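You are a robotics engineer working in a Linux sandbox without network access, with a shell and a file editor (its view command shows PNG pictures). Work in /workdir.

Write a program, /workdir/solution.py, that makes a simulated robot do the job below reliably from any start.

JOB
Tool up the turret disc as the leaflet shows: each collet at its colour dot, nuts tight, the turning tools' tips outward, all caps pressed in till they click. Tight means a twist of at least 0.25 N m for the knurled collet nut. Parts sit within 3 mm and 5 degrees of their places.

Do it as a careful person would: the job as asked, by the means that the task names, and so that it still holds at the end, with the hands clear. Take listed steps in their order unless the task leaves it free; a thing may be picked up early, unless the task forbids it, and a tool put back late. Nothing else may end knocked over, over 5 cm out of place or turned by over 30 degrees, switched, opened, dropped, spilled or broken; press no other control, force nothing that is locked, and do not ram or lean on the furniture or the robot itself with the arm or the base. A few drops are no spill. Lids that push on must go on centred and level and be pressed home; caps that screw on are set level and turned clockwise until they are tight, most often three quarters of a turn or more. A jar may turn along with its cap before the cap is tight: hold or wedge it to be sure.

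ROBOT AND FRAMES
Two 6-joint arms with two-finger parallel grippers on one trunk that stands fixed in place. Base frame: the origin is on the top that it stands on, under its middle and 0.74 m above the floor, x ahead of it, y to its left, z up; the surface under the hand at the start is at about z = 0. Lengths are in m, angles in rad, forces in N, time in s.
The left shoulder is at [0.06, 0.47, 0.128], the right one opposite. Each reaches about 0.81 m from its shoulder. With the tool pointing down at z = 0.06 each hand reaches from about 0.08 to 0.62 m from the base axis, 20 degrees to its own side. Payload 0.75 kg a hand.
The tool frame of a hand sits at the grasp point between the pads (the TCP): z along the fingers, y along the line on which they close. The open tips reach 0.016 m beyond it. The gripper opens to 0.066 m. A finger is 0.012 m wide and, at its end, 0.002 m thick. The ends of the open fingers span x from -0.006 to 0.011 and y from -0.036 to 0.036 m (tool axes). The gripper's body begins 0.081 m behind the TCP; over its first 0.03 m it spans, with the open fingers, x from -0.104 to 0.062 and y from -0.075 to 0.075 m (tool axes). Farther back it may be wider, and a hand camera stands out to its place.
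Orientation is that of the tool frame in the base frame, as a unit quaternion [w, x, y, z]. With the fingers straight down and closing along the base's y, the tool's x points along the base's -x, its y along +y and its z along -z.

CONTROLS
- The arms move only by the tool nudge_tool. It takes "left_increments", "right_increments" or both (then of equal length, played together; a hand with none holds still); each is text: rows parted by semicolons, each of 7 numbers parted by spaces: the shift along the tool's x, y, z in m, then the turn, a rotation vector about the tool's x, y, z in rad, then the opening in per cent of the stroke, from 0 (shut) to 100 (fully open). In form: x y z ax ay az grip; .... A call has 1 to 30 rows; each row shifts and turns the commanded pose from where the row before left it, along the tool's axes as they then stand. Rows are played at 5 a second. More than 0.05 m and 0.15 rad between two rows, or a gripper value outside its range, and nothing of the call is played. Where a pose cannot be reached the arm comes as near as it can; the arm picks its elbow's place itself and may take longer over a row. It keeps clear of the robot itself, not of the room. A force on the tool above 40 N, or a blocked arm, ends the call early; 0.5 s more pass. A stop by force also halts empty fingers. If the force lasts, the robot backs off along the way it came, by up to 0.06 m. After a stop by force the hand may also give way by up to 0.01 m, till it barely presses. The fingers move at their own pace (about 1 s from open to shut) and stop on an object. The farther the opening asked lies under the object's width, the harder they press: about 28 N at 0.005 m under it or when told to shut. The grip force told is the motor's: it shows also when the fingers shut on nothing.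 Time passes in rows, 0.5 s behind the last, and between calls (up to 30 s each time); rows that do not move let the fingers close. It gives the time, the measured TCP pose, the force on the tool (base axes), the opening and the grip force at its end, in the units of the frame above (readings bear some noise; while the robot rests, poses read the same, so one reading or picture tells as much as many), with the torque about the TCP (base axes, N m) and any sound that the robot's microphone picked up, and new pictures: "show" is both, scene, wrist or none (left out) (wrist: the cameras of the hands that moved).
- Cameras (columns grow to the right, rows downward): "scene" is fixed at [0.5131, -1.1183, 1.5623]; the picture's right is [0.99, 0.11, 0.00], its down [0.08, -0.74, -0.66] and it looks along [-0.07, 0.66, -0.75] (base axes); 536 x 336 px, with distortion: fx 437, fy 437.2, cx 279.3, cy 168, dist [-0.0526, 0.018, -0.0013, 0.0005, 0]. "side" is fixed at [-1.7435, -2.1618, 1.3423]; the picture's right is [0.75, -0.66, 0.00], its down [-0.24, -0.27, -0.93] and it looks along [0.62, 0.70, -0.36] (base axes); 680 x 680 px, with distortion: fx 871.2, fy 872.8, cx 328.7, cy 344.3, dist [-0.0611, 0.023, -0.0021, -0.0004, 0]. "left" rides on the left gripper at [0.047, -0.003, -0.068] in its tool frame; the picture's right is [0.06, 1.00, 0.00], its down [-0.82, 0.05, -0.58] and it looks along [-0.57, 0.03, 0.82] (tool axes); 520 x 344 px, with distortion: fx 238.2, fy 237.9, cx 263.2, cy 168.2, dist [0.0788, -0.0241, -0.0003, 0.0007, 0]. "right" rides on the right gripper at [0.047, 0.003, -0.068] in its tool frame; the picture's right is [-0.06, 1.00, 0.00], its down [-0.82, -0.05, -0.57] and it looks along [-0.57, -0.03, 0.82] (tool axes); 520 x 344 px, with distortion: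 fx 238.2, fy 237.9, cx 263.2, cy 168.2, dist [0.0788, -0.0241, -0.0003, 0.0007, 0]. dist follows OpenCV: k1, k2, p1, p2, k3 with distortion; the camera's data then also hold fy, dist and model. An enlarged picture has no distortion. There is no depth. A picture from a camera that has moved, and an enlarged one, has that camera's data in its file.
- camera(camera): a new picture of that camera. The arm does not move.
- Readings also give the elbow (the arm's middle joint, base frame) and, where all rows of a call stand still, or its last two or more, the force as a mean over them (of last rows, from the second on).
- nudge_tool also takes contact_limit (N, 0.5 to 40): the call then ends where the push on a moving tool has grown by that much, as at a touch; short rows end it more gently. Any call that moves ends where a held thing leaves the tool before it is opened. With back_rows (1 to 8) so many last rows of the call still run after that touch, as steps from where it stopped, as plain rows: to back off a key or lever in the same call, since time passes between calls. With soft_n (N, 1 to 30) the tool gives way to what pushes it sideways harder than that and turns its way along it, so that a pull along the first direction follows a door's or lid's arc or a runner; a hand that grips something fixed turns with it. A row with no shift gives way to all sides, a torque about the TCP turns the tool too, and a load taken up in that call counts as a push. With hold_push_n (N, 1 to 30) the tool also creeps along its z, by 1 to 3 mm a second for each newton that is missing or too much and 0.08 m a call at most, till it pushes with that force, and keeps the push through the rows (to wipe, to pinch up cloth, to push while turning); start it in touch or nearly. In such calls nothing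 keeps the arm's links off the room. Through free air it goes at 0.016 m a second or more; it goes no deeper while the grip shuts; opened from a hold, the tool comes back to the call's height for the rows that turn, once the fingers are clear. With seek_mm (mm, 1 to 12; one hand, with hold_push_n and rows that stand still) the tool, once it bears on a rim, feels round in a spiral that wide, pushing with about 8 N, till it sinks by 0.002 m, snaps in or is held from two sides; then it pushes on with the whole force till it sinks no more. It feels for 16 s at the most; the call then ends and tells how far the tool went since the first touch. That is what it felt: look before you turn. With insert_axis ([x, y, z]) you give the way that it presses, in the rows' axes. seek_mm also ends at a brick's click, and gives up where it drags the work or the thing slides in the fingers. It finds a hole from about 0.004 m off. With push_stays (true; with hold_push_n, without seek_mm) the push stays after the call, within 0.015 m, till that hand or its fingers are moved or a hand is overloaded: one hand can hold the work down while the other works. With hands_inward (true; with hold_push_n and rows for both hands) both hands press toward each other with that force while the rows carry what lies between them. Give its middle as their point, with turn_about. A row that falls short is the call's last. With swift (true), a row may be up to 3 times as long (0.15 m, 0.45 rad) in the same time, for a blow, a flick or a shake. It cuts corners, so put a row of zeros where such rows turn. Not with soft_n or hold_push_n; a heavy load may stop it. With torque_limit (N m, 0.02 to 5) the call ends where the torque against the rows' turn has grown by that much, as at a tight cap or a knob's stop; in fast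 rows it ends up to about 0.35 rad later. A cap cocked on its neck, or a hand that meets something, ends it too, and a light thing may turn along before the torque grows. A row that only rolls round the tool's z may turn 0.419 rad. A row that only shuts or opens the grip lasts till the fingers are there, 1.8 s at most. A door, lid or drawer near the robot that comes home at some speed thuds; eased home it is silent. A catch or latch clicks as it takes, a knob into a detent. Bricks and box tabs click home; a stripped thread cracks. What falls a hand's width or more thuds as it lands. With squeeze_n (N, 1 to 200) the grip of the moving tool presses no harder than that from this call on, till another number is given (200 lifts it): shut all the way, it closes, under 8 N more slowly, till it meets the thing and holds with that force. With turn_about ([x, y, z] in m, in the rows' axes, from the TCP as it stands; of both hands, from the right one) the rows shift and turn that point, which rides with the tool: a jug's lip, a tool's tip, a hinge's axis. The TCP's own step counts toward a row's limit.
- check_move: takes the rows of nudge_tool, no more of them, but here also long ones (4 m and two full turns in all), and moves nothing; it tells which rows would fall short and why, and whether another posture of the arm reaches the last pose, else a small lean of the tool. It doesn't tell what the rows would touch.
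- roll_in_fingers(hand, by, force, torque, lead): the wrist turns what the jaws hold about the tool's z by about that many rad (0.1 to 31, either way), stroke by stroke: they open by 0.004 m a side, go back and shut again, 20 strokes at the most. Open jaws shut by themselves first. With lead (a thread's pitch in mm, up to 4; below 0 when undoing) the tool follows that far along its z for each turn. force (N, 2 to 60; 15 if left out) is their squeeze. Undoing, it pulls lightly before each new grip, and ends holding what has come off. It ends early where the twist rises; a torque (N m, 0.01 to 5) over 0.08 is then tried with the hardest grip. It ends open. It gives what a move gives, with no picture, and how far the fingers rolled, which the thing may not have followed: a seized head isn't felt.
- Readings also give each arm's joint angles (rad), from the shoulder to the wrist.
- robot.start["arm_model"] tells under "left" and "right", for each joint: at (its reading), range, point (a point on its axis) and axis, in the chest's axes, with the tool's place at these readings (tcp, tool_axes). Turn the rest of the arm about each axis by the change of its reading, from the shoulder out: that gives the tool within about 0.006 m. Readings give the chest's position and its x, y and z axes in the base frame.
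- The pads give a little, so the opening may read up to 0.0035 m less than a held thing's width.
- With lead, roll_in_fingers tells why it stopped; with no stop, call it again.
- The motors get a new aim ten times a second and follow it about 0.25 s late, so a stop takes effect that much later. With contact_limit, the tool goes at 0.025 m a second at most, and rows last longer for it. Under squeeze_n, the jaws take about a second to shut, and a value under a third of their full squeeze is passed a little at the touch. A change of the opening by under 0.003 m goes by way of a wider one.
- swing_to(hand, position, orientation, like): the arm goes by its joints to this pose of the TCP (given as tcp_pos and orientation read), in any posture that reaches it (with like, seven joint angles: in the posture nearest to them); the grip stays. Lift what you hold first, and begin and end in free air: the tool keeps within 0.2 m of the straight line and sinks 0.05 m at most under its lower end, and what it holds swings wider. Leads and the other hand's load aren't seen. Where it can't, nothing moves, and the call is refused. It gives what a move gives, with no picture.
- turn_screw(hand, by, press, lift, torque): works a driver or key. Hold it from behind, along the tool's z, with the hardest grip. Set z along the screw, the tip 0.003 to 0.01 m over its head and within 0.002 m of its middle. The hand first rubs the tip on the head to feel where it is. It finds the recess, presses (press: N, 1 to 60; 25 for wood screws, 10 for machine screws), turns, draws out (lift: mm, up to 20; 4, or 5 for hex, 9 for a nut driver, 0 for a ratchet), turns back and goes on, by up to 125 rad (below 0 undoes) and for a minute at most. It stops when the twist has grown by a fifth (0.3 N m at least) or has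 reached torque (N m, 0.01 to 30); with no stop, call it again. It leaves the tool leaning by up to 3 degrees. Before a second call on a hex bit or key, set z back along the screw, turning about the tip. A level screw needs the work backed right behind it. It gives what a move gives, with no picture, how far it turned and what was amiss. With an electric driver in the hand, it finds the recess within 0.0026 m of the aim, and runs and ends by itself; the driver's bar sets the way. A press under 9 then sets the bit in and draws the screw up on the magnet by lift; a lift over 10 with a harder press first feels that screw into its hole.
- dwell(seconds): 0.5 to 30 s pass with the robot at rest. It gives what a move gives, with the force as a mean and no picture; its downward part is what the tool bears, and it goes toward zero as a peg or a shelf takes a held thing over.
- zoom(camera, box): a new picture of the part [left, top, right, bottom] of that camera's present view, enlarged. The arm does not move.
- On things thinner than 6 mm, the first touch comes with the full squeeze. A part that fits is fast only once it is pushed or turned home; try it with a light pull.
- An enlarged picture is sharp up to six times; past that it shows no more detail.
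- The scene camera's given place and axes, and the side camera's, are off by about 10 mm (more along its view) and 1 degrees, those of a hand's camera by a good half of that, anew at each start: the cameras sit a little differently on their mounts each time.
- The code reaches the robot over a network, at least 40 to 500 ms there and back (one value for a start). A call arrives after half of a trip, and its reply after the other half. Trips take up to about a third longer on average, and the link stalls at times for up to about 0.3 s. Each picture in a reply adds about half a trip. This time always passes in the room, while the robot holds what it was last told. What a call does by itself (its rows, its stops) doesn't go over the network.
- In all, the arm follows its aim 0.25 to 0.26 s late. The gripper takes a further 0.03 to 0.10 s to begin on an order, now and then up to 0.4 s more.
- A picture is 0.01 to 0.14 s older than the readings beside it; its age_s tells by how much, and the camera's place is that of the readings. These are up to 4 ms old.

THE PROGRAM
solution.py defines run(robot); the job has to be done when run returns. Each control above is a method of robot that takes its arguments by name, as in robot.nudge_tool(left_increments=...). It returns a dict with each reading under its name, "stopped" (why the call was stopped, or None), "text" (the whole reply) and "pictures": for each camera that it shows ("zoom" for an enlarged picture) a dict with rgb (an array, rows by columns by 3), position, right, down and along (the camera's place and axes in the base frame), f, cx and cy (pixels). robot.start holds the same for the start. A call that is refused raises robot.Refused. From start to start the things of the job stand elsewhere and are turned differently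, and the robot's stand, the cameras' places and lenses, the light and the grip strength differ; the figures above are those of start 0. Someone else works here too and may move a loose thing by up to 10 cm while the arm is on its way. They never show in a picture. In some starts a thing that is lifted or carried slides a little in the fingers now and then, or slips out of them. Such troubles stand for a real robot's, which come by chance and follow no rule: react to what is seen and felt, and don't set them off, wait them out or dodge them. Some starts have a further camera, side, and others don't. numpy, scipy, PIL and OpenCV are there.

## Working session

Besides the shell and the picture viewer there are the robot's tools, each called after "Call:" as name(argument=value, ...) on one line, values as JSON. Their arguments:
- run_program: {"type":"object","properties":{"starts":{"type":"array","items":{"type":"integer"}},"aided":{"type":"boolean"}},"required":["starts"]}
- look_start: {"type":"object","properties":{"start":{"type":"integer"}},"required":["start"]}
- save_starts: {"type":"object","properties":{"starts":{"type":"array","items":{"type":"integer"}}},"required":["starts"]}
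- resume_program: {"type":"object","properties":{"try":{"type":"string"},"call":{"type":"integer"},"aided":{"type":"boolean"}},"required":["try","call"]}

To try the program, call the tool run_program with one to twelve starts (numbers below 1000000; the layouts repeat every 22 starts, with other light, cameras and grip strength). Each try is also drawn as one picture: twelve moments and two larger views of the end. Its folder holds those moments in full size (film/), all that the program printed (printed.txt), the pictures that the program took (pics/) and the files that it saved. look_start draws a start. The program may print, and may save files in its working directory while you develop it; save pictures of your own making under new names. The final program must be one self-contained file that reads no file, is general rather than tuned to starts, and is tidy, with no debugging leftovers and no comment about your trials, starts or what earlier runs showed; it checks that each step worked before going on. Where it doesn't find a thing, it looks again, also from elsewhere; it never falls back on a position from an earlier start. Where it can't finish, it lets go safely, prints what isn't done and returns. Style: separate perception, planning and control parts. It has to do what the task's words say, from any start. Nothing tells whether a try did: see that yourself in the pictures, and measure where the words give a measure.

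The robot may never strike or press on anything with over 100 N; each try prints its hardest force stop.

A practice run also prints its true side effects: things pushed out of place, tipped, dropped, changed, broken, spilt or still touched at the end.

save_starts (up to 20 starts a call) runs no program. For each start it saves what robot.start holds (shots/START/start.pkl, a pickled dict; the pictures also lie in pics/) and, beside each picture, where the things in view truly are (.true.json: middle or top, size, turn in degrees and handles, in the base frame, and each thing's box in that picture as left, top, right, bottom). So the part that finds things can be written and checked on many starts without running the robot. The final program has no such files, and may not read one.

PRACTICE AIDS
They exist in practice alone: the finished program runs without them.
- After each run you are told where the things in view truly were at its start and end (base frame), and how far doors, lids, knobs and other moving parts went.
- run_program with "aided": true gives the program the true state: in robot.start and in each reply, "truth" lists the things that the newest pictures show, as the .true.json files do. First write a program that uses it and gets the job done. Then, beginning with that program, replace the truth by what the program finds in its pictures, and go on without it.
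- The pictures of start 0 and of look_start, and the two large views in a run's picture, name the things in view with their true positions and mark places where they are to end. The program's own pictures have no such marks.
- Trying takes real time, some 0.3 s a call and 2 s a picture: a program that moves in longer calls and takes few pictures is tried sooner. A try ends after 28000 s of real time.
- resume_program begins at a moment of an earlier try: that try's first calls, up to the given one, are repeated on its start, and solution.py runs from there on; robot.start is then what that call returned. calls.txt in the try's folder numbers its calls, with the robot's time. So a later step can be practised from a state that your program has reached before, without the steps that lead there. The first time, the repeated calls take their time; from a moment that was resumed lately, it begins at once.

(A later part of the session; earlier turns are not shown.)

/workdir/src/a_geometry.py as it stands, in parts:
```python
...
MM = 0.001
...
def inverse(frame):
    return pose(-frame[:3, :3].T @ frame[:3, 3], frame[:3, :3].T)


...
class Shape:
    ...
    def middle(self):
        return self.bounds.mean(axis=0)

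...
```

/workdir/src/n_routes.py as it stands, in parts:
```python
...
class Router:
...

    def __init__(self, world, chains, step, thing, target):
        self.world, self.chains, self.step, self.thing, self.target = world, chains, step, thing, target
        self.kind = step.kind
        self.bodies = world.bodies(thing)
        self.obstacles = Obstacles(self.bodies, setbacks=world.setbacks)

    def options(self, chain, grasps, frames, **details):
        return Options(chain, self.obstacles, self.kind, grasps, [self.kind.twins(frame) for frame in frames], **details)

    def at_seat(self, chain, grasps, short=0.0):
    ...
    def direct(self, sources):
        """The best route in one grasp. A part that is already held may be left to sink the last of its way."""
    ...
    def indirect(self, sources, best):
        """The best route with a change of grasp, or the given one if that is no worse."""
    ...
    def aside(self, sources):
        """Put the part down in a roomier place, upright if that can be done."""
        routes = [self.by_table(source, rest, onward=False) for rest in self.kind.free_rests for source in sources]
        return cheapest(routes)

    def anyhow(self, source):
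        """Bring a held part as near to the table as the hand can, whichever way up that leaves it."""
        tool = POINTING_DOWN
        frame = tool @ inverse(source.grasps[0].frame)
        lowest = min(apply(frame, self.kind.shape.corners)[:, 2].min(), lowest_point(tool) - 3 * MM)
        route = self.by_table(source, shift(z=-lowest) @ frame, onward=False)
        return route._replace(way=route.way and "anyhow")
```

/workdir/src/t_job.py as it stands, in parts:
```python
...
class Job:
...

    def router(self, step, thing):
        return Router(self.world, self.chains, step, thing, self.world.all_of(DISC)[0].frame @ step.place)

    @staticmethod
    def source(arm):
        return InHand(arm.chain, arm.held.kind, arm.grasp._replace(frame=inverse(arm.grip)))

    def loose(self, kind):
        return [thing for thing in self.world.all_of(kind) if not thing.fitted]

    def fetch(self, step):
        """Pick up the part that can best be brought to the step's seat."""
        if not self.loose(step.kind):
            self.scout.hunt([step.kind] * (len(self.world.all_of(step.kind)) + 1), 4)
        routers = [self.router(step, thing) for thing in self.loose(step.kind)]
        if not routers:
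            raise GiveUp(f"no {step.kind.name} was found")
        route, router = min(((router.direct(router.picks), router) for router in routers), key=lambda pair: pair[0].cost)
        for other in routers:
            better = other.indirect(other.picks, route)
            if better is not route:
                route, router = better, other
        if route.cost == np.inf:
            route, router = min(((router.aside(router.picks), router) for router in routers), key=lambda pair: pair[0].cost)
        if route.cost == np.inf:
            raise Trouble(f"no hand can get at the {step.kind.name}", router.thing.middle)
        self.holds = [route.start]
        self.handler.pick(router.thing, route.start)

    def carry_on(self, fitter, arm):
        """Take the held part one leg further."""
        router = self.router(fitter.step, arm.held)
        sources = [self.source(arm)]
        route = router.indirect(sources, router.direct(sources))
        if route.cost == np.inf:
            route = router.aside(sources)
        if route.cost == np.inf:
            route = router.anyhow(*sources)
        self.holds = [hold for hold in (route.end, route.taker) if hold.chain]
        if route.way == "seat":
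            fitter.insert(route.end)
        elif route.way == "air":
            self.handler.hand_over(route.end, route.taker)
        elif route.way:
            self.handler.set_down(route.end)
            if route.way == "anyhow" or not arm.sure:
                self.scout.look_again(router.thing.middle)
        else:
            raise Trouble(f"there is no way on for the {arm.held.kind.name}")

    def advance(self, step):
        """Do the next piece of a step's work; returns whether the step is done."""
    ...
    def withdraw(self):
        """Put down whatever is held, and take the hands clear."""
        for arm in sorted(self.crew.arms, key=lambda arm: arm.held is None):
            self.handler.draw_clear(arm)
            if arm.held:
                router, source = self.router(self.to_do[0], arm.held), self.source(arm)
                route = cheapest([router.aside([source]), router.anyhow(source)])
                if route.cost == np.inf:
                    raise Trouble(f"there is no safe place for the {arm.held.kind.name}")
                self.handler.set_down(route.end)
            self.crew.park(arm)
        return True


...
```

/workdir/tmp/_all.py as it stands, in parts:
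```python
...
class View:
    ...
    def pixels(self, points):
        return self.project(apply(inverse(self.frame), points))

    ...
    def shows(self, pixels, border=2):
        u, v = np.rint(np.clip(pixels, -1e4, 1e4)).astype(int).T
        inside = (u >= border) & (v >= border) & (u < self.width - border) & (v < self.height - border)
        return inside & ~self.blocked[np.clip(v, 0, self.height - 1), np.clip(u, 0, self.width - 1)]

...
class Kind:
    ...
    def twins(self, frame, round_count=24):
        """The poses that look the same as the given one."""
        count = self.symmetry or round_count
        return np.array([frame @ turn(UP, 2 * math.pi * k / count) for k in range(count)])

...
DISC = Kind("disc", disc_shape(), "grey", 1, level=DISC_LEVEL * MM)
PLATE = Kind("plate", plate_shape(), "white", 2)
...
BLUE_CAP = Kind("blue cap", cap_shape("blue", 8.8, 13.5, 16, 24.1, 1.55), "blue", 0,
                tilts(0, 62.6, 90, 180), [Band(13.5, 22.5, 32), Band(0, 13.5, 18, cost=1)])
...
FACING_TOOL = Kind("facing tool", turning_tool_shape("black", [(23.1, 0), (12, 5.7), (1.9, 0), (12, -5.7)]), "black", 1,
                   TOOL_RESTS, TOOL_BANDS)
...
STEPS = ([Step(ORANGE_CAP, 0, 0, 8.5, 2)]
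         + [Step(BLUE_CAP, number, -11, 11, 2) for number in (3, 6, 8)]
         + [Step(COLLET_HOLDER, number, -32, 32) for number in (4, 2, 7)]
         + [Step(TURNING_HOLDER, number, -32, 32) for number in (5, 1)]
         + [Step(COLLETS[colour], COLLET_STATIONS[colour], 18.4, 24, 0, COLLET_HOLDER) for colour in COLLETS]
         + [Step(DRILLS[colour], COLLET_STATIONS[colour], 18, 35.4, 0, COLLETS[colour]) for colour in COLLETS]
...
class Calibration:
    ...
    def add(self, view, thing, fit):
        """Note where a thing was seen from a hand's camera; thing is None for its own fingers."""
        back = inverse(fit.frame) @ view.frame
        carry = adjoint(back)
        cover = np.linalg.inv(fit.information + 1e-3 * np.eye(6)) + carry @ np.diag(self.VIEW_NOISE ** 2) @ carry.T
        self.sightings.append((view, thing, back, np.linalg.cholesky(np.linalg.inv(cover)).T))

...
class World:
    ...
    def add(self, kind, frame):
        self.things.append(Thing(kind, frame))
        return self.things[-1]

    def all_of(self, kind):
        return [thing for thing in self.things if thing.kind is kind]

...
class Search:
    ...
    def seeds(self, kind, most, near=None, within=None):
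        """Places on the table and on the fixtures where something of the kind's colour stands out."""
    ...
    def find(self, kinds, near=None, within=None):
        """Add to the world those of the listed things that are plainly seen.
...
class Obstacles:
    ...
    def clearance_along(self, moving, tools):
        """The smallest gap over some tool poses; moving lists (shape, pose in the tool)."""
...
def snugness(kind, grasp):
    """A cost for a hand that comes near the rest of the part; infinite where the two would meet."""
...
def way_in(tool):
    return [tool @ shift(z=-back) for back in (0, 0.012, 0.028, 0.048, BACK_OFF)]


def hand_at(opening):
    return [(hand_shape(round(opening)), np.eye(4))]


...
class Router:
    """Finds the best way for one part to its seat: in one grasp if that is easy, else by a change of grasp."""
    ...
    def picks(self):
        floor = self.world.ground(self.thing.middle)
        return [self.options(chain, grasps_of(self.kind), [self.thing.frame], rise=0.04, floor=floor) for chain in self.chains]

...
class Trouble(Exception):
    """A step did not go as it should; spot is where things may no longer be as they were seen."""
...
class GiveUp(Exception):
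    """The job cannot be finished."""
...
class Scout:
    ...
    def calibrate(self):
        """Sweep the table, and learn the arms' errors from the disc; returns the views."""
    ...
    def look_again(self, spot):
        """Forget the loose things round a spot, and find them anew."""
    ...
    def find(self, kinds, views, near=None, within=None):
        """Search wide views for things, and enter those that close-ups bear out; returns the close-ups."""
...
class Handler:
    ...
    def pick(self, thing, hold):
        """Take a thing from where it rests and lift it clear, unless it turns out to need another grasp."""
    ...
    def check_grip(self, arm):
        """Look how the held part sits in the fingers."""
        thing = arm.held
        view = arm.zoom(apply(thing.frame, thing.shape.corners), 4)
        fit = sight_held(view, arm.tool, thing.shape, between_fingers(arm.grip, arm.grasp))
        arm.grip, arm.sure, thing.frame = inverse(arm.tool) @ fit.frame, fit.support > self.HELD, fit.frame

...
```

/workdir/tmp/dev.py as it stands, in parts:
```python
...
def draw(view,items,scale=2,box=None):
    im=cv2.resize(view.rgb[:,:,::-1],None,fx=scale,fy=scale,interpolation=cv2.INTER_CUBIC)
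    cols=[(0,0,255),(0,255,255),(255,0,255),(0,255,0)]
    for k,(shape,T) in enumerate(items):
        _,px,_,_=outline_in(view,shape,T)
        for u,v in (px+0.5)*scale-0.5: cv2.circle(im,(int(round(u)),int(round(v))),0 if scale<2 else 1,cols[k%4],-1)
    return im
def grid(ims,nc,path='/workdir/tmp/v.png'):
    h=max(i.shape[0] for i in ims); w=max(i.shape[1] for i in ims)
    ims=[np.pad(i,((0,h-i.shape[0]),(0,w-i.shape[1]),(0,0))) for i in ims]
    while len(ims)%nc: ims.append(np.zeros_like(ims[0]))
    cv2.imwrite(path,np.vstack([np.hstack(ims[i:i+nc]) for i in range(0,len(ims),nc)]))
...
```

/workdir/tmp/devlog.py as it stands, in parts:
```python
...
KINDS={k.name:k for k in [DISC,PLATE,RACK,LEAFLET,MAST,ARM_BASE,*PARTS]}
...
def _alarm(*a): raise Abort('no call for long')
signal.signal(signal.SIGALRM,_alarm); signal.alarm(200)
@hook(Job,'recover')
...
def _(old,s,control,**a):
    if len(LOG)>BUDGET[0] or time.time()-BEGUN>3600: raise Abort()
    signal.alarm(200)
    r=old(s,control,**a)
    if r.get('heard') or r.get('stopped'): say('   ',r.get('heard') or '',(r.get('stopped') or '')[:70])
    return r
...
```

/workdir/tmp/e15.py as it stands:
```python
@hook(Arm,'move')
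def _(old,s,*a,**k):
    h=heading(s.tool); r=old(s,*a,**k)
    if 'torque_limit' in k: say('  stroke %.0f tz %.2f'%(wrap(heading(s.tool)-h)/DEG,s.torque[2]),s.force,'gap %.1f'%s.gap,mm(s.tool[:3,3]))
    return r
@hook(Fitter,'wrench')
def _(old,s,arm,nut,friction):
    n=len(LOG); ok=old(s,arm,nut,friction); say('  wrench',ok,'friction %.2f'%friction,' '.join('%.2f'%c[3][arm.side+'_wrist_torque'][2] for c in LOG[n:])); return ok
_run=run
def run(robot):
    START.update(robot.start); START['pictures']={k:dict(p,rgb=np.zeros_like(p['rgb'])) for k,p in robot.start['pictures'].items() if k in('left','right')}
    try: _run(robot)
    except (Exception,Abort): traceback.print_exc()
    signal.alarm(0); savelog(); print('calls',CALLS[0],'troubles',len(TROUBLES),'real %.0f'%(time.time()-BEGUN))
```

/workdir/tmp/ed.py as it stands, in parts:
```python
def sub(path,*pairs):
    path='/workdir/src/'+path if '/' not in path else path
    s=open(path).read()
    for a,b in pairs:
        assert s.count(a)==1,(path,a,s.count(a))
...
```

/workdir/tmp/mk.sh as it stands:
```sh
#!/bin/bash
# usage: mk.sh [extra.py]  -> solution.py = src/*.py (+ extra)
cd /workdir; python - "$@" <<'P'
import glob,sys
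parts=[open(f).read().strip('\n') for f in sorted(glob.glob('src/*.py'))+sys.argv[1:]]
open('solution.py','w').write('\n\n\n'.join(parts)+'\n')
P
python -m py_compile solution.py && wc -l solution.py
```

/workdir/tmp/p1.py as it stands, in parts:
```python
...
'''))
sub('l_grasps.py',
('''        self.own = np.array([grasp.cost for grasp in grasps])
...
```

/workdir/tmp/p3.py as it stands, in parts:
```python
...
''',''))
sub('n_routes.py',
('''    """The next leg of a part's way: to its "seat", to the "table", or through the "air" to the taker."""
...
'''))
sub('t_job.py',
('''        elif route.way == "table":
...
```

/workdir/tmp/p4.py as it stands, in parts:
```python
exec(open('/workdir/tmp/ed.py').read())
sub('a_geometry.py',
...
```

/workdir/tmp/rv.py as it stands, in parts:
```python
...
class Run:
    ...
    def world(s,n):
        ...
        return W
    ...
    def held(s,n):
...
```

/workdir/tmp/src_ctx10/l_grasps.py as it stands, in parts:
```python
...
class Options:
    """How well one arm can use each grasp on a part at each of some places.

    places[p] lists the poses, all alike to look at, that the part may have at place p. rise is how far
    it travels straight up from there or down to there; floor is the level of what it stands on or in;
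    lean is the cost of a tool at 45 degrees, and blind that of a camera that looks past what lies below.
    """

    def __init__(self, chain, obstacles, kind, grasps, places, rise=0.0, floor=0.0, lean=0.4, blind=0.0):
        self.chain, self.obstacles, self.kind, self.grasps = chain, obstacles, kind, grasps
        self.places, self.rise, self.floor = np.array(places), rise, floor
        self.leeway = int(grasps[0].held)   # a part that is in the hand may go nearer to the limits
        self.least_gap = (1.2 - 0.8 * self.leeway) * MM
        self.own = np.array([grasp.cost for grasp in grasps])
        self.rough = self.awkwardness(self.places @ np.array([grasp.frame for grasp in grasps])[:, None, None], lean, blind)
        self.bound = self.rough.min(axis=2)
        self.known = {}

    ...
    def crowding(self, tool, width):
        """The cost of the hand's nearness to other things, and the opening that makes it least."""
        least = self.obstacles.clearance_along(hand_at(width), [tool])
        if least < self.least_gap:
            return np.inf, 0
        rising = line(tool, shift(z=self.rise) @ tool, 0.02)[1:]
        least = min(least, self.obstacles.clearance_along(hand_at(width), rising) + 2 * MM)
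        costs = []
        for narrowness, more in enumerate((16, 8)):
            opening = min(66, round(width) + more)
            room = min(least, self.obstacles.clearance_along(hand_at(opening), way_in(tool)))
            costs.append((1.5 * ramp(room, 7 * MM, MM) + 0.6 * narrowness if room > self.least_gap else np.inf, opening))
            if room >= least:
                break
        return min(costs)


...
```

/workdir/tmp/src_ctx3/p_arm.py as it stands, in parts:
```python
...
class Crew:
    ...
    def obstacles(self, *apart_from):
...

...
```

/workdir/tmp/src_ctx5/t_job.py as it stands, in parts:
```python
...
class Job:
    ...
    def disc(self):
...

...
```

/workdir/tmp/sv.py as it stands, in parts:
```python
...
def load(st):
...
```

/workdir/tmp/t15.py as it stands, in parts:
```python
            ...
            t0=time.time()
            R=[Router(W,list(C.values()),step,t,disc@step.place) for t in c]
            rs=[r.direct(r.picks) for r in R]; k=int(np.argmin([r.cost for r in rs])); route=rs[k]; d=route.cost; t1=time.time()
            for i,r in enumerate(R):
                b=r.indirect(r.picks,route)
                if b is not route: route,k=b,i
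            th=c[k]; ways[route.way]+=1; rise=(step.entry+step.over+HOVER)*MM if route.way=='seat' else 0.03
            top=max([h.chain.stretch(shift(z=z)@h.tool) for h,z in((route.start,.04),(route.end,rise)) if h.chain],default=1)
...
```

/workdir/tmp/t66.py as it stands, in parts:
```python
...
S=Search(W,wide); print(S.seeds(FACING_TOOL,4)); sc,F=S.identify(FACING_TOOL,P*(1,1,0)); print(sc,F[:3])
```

```bash
cd /workdir; ls shots/8 shots/8/pics | head -30; python - <<'E'
import json,glob
seen={}
for f in glob.glob('/workdir/shots/8/pics/*.true.json'):
    d=json.load(open(f))
    for t in (d if isinstance(d,list) else d.get('things',d)):
        seen[json.dumps({k:v for k,v in t.items() if k not in('box',)})]=1
for s in seen: print(s[:230])
E
cat >> tmp/t66.py <<'E'
t0=time.time(); f,d=S.find([FACING_TOOL]); print([t.middle for t in f],[(s,F[:3,3]) for s,k,F in d],time.time()-t0); print(S.seeds(FACING_TOOL,20))
E
python tmp/t66.py | tail -3
```

```text
shots/8:
pics
start.pkl

shots/8/pics:
000_left.json
000_left.png
000_left.true.json
000_right.json
000_right.png
000_right.true.json
000_scene.json
000_scene.png
000_scene.true.json
000_side.json
000_side.png
000_side.true.json
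{"name": "collet holder", "centre": [0.554, 0.269, 0.037], "size": [0.046, 0.046, 0.074], "yaw": -22.0, "tilt": 0, "foot_top_z": [0.0, 0.074]}
{"name": "red collet", "centre": [0.333, -0.114, 0.038], "size": [0.025, 0.025, 0.035], "yaw": -56.0, "tilt": 0, "foot_top_z": [0.02, 0.055]}
{"name": "gold spot drill", "centre": [0.376, -0.06, 0.037], "size": [0.008, 0.008, 0.066], "yaw": -56.0, "tilt": 0, "foot_top_z": [0.004, 0.07]}
{"name": "collet holder", "centre": [0.204, 0.163, 0.037], "size": [0.046, 0.046, 0.074], "yaw": -120.0, "tilt": 0, "foot_top_z": [0.0, 0.074]}
{"name": "yellow collet", "centre": [0.375, -0.176, 0.038], "size": [0.025, 0.025, 0.035], "yaw": -56.0, "tilt": 0, "foot_top_z": [0.02, 0.055]}
{"name": "black twist drill", "centre": [0.403, -0.1, 0.042], "size": [0.01, 0.01, 0.076], "yaw": -56.0, "tilt": 0, "foot_top_z": [0.004, 0.08]}
{"name": "collet holder", "centre": [0.221, 0.261, 0.037], "size": [0.046, 0.046, 0.074], "yaw": -35.0, "tilt": 0, "foot_top_z": [0.0, 0.074]}
{"name": "green collet", "centre": [0.417, -0.239, 0.038], "size": [0.025, 0.025, 0.035], "yaw": -56.0, "tilt": 0, "foot_top_z": [0.02, 0.055]}
{"name": "silver reamer", "centre": [0.43, -0.14, 0.041], "size": [0.012, 0.012, 0.074], "yaw": -56.0, "tilt": 0, "foot_top_z": [0.004, 0.078]}
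{"name": "turning holder", "centre": [0.244, 0.447, 0.023], "size": [0.046, 0.046, 0.074], "yaw": -47.0, "tilt": 90, "foot_top_z": [0.0, 0.046]}
{"name": "black facing tool", "centre": [0.449, -0.184, 0.039], "size": [0.012, 0.029, 0.07], "yaw": -56.0, "tilt": 0, "foot_top_z": [0.004, 0.074]}
{"name": "turning holder", "centre": [0.584, 0.409, 0.037], "size": [0.046, 0.046, 0.074], "yaw": 139.0, "tilt": 0, "foot_top_z": [0.0, 0.074]}
{"name": "silver threading tool", "centre": [0.476, -0.224, 0.039], "size": [0.012, 0.028, 0.07], "yaw": -56.0, "tilt": 0, "foot_top_z": [0.004, 0.074]}
{"name": "knurled collet nut", "centre": [0.133, 0.014, 0.013], "size": [0.042, 0.042, 0.026], "yaw": 140.0, "tilt": 0, "foot_top_z": [0.0, 0.026]}
{"name": "knurled collet nut", "centre": [0.215, -0.133, 0.013], "size": [0.042, 0.042, 0.026], "yaw": 114.0, "tilt": 0, "foot_top_z": [0.0, 0.026]}
{"name": "knurled collet nut", "centre": [0.11, -0.124, 0.013], "size": [0.042, 0.042, 0.026], "yaw": -137.0, "tilt": 0, "foot_top_z": [0.0, 0.026]}
 [ 1.    0.    0.02  0.  ]]
[array([ 0.5 , -0.48,  0.01])] [] 6.442443132400513
[array([0.4 , 0.01, 0.06]), array([0.41, 0.06, 0.06]), array([0.26, 0.05, 0.06]), array([0.24, 0.01, 0.06]), array([ 0.41, -0.02,  0.  ]), array([ 0.23, -0.03,  0.  ]), array([0.43, 0.02, 0.  ]), array([ 0.13, -0.56,  0.  ]), array([ 0.32, -0.58,  0.  ]), array([ 0.19, -0.58,  0.  ]), array([ 0.77, -0.13,  0.  ]), array([0.38, 0.25, 0.  ]), array([ 0.35, -0.58,  0.  ]), array([ 0.16, -0.57,  0.  ]), array([0.32, 0.21, 0.06]), array([ 0.22, -0.06,  0.  ]), array([ 0.1 , -0.57,  0.01]), array([ 0.29, -0.57,  0.  ]), array([ 0.76, -0.08,  0.  ]), array([ 0.38, -0.57,  0.  ])]
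```

Call:
look_start(start=118)

```text
t: 0.0
left_tcp_pos: [0.299, 0.1885, 0.3049]
left_orientation: [-0.005, 0.001, 1.0, 0.005]
left_wrist_force: [-0.7, -0.5, 0.3]
left_wrist_torque: [0.01, -0.03, 0.02]
left_finger_gap: 0.0659
left_finger_force: 0.1
left_joint angles: [0.866, 0.08, 0.0, 1.211, 0.002, 1.864, 0.864]
left_elbow: [0.1141, 0.4061, 0.422]
right_tcp_pos: [0.3271, -0.1333, 0.2682]
right_orientation: [-0.004, -0.004, 1.0, -0.006]
right_wrist_force: [0.3, 0.3, 0.2]
right_wrist_torque: [0.01, -0.01, 0.0]
right_finger_gap: 0.0659
right_finger_force: 0.0
right_joint angles: [0.901, 0.283, 0.0, 1.058, 0.0, 1.817, 0.894]
right_elbow: [0.148, -0.3601, 0.4]
chest position: [-0.0001, -0.0, 0.128]
chest axes: [[1.0, 0.0, 0.0], [0.0, 1.0, 0.0], [0.0, 0.0, 1.0]]
pictures: runs/036_start118/pics/000_scene.png, runs/036_start118/pics/000_right.png, runs/036_start118/pics/000_left.png, runs/036_start118/pics/000_side.png
```

View /workdir/runs/036_start118/pics/000_scene.png

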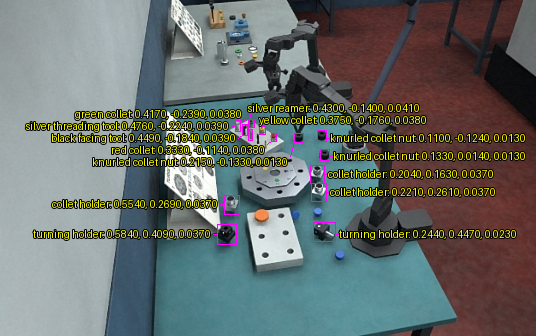

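View /workdir/runs/036_start118/pics/000_left.png

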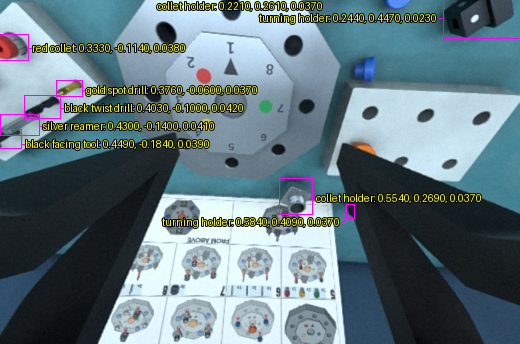

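```bash
cd /workdir; ls runs/*start118*; python - <<'E'
import json,glob
for f in glob.glob('/workdir/runs/036_start118/pics/*.true.json'):
    d=json.load(open(f))
    for t in (d if isinstance(d,list) else d.get('things',d)):
        if 'cap' in t['name']: print(f[-20:],t)
E
```

```text
runs/012_start118:
calls.txt
film
film.png
pics
printed.txt
solution.py
survey.pkl

runs/036_start118:
pics
```

```bash
cd /workdir; cat > tmp/t71.py <<'E'
exec(open('/workdir/tmp/t15.py').read().split("first=")[0])
st=118
C,V,D=load(st); E=pickle.load(open('tmp/world%d.pkl'%st,'rb')); W0,cal=calibrate(C,V,D); W=World(C.values())
for n,f in E['things'][3:]: W.add(KINDS[n],f)
t=W.all_of(BLUE_CAP)[0]; ims=[]
print(t.frame)
for v in V:
    px=v.pixels(t.middle[None])
    if v.shows(px)[0]:
        s=int(0.07*v.focal[0]/np.linalg.norm(v.frame[:3,3]-t.middle)); im=draw(v,[(b[0],inverse(v.frame)@b[1]) for b in [(t.shape,t.frame),(PLATE.shape,W.all_of(PLATE)[0].frame),(DISC.shape,W.all_of(DISC)[0].frame)]],3)
        u,w=(px[0]*3).astype(int); s*=3; ims.append((s,cv2.resize(np.pad(im,((s,s),(s,s),(0,0)))[w:w+2*s,u:u+2*s],(400,400))))
grid([i for s,i in sorted(ims,key=lambda p:-p[0])[:6]],3)
r=Router(W,list(C.values()),STEPS[1],t,W.all_of(DISC)[0].frame@STEPS[1].place); p=r.picks[0]; res=[]
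for i,g in enumerate(p.grasps):
    if snugness(BLUE_CAP,g)==np.inf: continue
    for k in np.flatnonzero(np.isfinite(p.rough[i,0])):
        tool=p.places[0,k]@g.frame
        c=p.obstacles.clearance_along(hand_at(g.width),[tool])
        res.append((c,g.family[2],g.width,k,tool[:3,2],tool[:3,1],p.obstacles.clearance_along(hand_at(g.width+8),way_in(tool)) if c>-.002 else -1))
res.sort(key=lambda r:-r[0]); print(len(res))
for x in res[:12]: print('%.1f'%(x[0]*1000),*x[1:])
E
python tmp/t71.py
```

```text
fingers 0.33331177036590104
[[-0.126 -0.96  -0.249  0.339]
 [ 0.436 -0.279  0.855  0.324]
 [-0.891 -0.     0.454  0.008]
 [ 0.     0.     0.     1.   ]]
774
2.2 60 32 10 [ 0.446  0.02  -0.895] [0.895 0.024 0.446] -0.0014223702251237036
2.2 -60 32 22 [ 0.446  0.02  -0.895] [-0.895 -0.024 -0.446] -0.0014253709320757868
1.8 70 32 10 [ 0.433  0.194 -0.88 ] [0.895 0.024 0.446] -0.0017770004728926425
1.7 60 32 10 [ 0.446  0.02  -0.895] [0.895 0.024 0.446] -0.0018369872576731172
1.7 -60 32 22 [ 0.446  0.02  -0.895] [-0.895 -0.024 -0.446] -0.001839987964625145
1.4 70 32 10 [ 0.433  0.194 -0.88 ] [0.895 0.024 0.446] -0.0021916175054418896
1.3 60 32 10 [ 0.446  0.02  -0.895] [0.895 0.024 0.446] -0.0022516042902224753
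1.3 -60 32 22 [ 0.446  0.02  -0.895] [-0.895 -0.024 -0.446] -0.0022546049971745585
1.0 70 32 10 [ 0.433  0.194 -0.88 ] [0.895 0.024 0.446] -0.0026062345379913032
0.9 60 32 10 [ 0.446  0.02  -0.895] [0.895 0.024 0.446] -0.0026662213227718334
0.9 -60 32 22 [ 0.446  0.02  -0.895] [-0.895 -0.024 -0.446] -0.002669222029723861
0.7 -30 32 22 [ 0.401 -0.482 -0.779] [-0.895 -0.024 -0.446] -0.0025592064628654487
```

View /workdir/tmp/v.png

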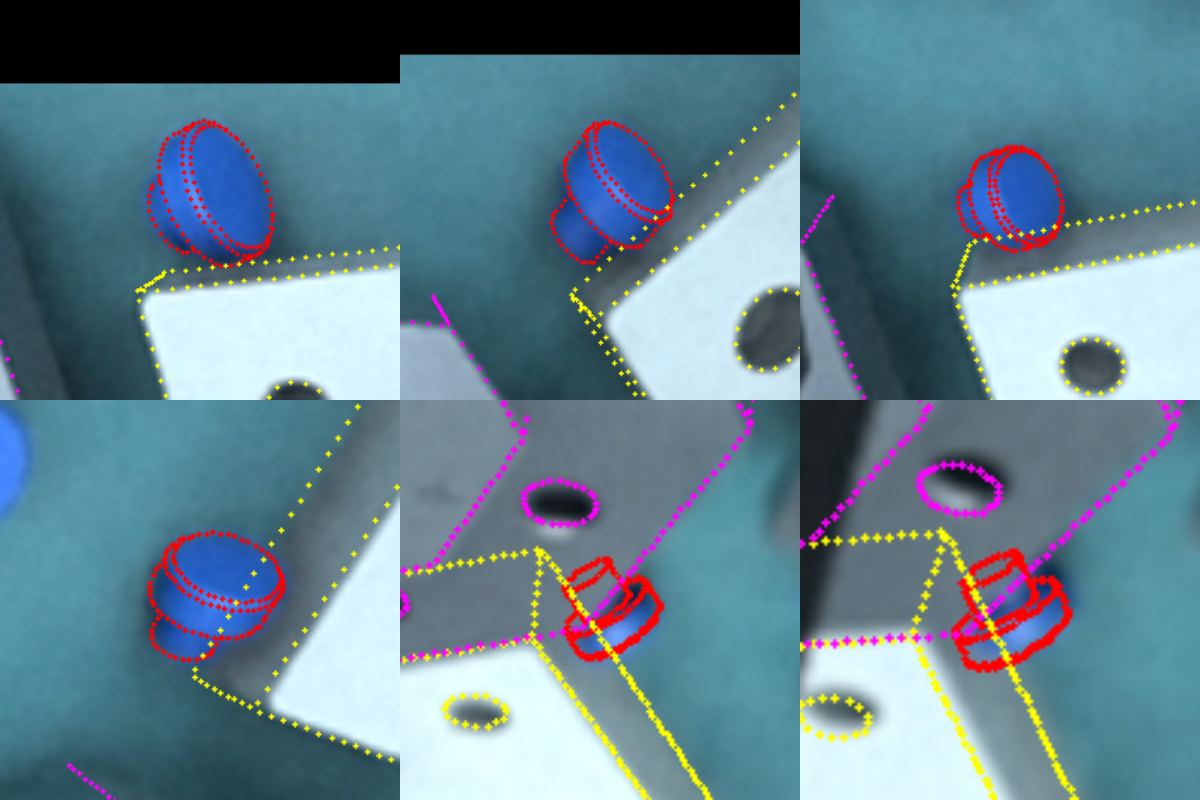

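```bash
cd /workdir; cat > tmp/p5.py <<'E'
exec(open('/workdir/tmp/ed.py').read())
sub('l_grasps.py',
('''    lean is the cost of a tool at 45 degrees, and blind that of a camera that looks past what lies below.
''','''    lean is the cost of a tool at 45 degrees, and blind that of a camera that looks past what lies below.
    With leeway, as for a part that is already in the hand, the arm may go nearer to its limits and to things.
'''),
('lean=0.4, blind=0.0):','lean=0.4, blind=0.0, leeway=False):'),
('''        self.leeway = int(grasps[0].held)   # a part that is in the hand may go nearer to the limits
        self.least_gap = (1.2 - 0.8 * self.leeway) * MM
''','''        self.leeway = leeway or grasps[0].held
        self.least_gap = 0.0 if self.leeway else 1.2 * MM
'''),
('enumerate((16, 8)):','enumerate((16, 8, 4) if self.leeway else (16, 8)):'))
sub('n_routes.py',
('''    def __init__(self, world, chains, step, thing, target):
        self.world, self.chains, self.step, self.thing, self.target = world, chains, step, thing, target
        self.kind = step.kind
''','''    def __init__(self, world, chains, step, thing, leeway=False):
        self.world, self.chains, self.step, self.thing, self.leeway = world, chains, step, thing, leeway
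        self.kind, self.target = step.kind, world.all_of(DISC)[0].frame @ step.place
'''),
('''        return Options(chain, self.obstacles, self.kind, grasps, [self.kind.twins(frame) for frame in frames], **details)
''','''        places = [self.kind.twins(frame) for frame in frames]
        return Options(chain, self.obstacles, self.kind, grasps, places, leeway=self.leeway, **details)
'''),
('''        return route._replace(way=route.way and "anyhow")''',
'''        return route._replace(way=route.way and "anyhow")

    def onward(self, source):
        """The best next leg for a part that is held."""
        route = self.indirect([source], self.direct([source]))
        route = route if route.cost < np.inf else self.aside([source])
        return route if route.cost < np.inf else self.anyhow(source)


def choose_part(world, chains, step, things):
    """Which of some loose parts is best brought to a step's seat, and by which route."""
    for leeway in (False, True):
        routers = [Router(world, chains, step, thing, leeway) for thing in things]
        route, chosen = min(((router.direct(router.picks), router) for router in routers), key=lambda pair: pair[0].cost)
        for router in routers:
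            better = router.indirect(router.picks, route)
            if better is not route:
                route, chosen = better, router
        if route.cost == np.inf:
            route, chosen = min(((router.aside(router.picks), router) for router in routers), key=lambda pair: pair[0].cost)
        if route.cost < np.inf:
            break
    return chosen.thing, route'''))
sub('t_job.py',
('''    def router(self, step, thing):
        return Router(self.world, self.chains, step, thing, self.world.all_of(DISC)[0].frame @ step.place)

''',''),
('''        routers = [self.router(step, thing) for thing in self.loose(step.kind)]
        if not routers:
            raise GiveUp(f"no {step.kind.name} was found")
        route, router = min(((router.direct(router.picks), router) for router in routers), key=lambda pair: pair[0].cost)
        for other in routers:
            better = other.indirect(other.picks, route)
            if better is not route:
                route, router = better, other
        if route.cost == np.inf:
            route, router = min(((router.aside(router.picks), router) for router in routers), key=lambda pair: pair[0].cost)
        if route.cost == np.inf:
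            raise Trouble(f"no hand can get at the {step.kind.name}", router.thing.middle)
        self.holds = [route.start]
        self.handler.pick(router.thing, route.start)
''','''        if not self.loose(step.kind):
            raise GiveUp(f"no {step.kind.name} was found")
        thing, route = choose_part(self.world, self.chains, step, self.loose(step.kind))
        if route.cost == np.inf:
            raise Trouble(f"no hand can get at the {step.kind.name}", thing.middle)
        self.holds = [route.start]
        self.handler.pick(thing, route.start)
'''),
('''        router = self.router(fitter.step, arm.held)
        sources = [self.source(arm)]
        route = router.indirect(sources, router.direct(sources))
        if route.cost == np.inf:
            route = router.aside(sources)
        if route.cost == np.inf:
            route = router.anyhow(*sources)
''','''        thing = arm.held
        route = Router(self.world, self.chains, fitter.step, thing).onward(self.source(arm))
'''),
('look_again(router.thing.middle)','look_again(thing.middle)'),
('for the {arm.held.kind.name}")\n\n    def advance','for the {thing.kind.name}")\n\n    def advance'),
('router, source = self.router(self.to_do[0], arm.held), self.source(arm)','router, source = Router(self.world, self.chains, self.to_do[0], arm.held), self.source(arm)'))
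sub('/workdir/tmp/t15.py',
('''            R=[Router(W,list(C.values()),step,t,disc@step.place) for t in c]
            rs=[r.direct(r.picks) for r in R]; k=int(np.argmin([r.cost for r in rs])); route=rs[k]; d=route.cost; t1=time.time()
            for i,r in enumerate(R):
                b=r.indirect(r.picks,route)
                if b is not route: route,k=b,i
            th=c[k]; ways''','''            th,route=choose_part(W,list(C.values()),step,c); d=0; t1=time.time()
            ways'''))
E
python tmp/p5.py; MIN=0 python tmp/t15.py 118
```

```text
118 [0.375 0.15 ] rack [ 0.405 -0.158] 33
  orange cap in the middle d0.0 seat 1.2 l p0 h12 w52 c0.0 s0.748 | l p0 h12 w52 c0.4 s0.810 | -  1+0s
  blue cap 3               d0.0 seat 1.8 l p-5 h14 w32 c0.0 s0.364 | l p-5 h14 w32 c0.9 s0.897 | -  1+0s
  blue cap 6               d0.0 seat 11.7 l p50 h17 w32 c7.1 s0.326 | l p50 h17 w32 c2.7 s0.881 | -  2+0s
  collet holder 4          d0.0 seat 0.5 l p-15 h39 w46 c0.0 s0.853 | l p-15 h39 w46 c0.2 s0.891 | -  2+0s
  collet holder 2          d0.0 seat 0.2 l p0 h37 w46 c0.0 s0.521 | l p0 h37 w46 c0.2 s0.834 | -  1+0s
  collet holder 7          d0.0 seat 0.7 l p10 h39 w46 c0.4 s0.572 | l p10 h39 w46 c0.1 s0.753 | -  0+0s
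  turning holder 5         d0.0 seat 0.4 l p-10 h54 w32 c0.0 s0.886 | l p-10 h54 w32 c0.1 s0.903 | -  0+0s
  red collet 2             d0.0 seat 3.5 r p30 h28 w25 c0.2 s0.872 | r p30 h28 w25 c2.1 s0.900 | -  0+0s
  yellow collet 4          d0.0 seat 4.9 r p50 h29 w25 c0.6 s0.819 | r p50 h29 w25 c3.1 s0.911 | -  0+0s
  green collet 7           d0.0 table 11.2 r p30 h16 w25 c0.4 s0.718 | r p30 h16 w25 c2.6 s0.960 | - up1.0 3+0s
  spot drill 2             d0.0 seat 1.3 l p30 h46 w8 c0.6 s0.904 | l p30 h46 w8 c0.6 s0.880 | -  0+0s
  twist drill 4            d0.0 seat 2.5 l p50 h50 w10 c0.7 s0.904 | l p50 h50 w10 c1.6 s0.872 | -  0+0s
  reamer 7                 d0.0 seat 3.7 l p50 h45 w12 c1.8 s0.940 | l p50 h45 w12 c1.6 s0.849 | -  0+0s
  nut 7                    d0.0 seat 0.2 l p0 h6 w41 c0.0 s0.794 | l p0 h6 w41 c0.1 s0.782 | -  4+0s
  nut 4                    d0.0 seat 0.8 l p-20 h12 w41 c0.1 s0.898 | l p-20 h12 w41 c0.5 s0.912 | -  1+0s
  nut 2                    d0.0 seat 1.3 l p-25 h13 w41 c0.2 s0.912 | l p-25 h13 w41 c0.9 s0.759 | -  1+0s
  facing tool 1            d0.0 table 3.6 r p-10 h34 w12 c0.0 s0.806 | r p-10 h34 w12 c0.1 s0.823 | - up1.0 0+0s
  threading tool 5         d0.0 table 4.7 r p-10 h34 w12 c0.0 s0.806 | r p-10 h34 w12 c0.0 s0.792 | - up1.0 0+0s
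  time 17 {'seat': 15, 'table': 3}
```

```bash
cd /workdir; tmp/mk.sh; python -m pyflakes solution.py 2>&1 | head; sed -i 's/time.time()-BEGUN>3600/time.time()-BEGUN>6000/' tmp/devlog.py tmp/e15.py; sed -i 's/signal.alarm(200)/signal.alarm(400)/' tmp/e15.py; tmp/mk.sh tmp/devlog.py tmp/e15.py
```

```text
2796 solution.py
python3.13: No module named pyflakes
2931 solution.py
```

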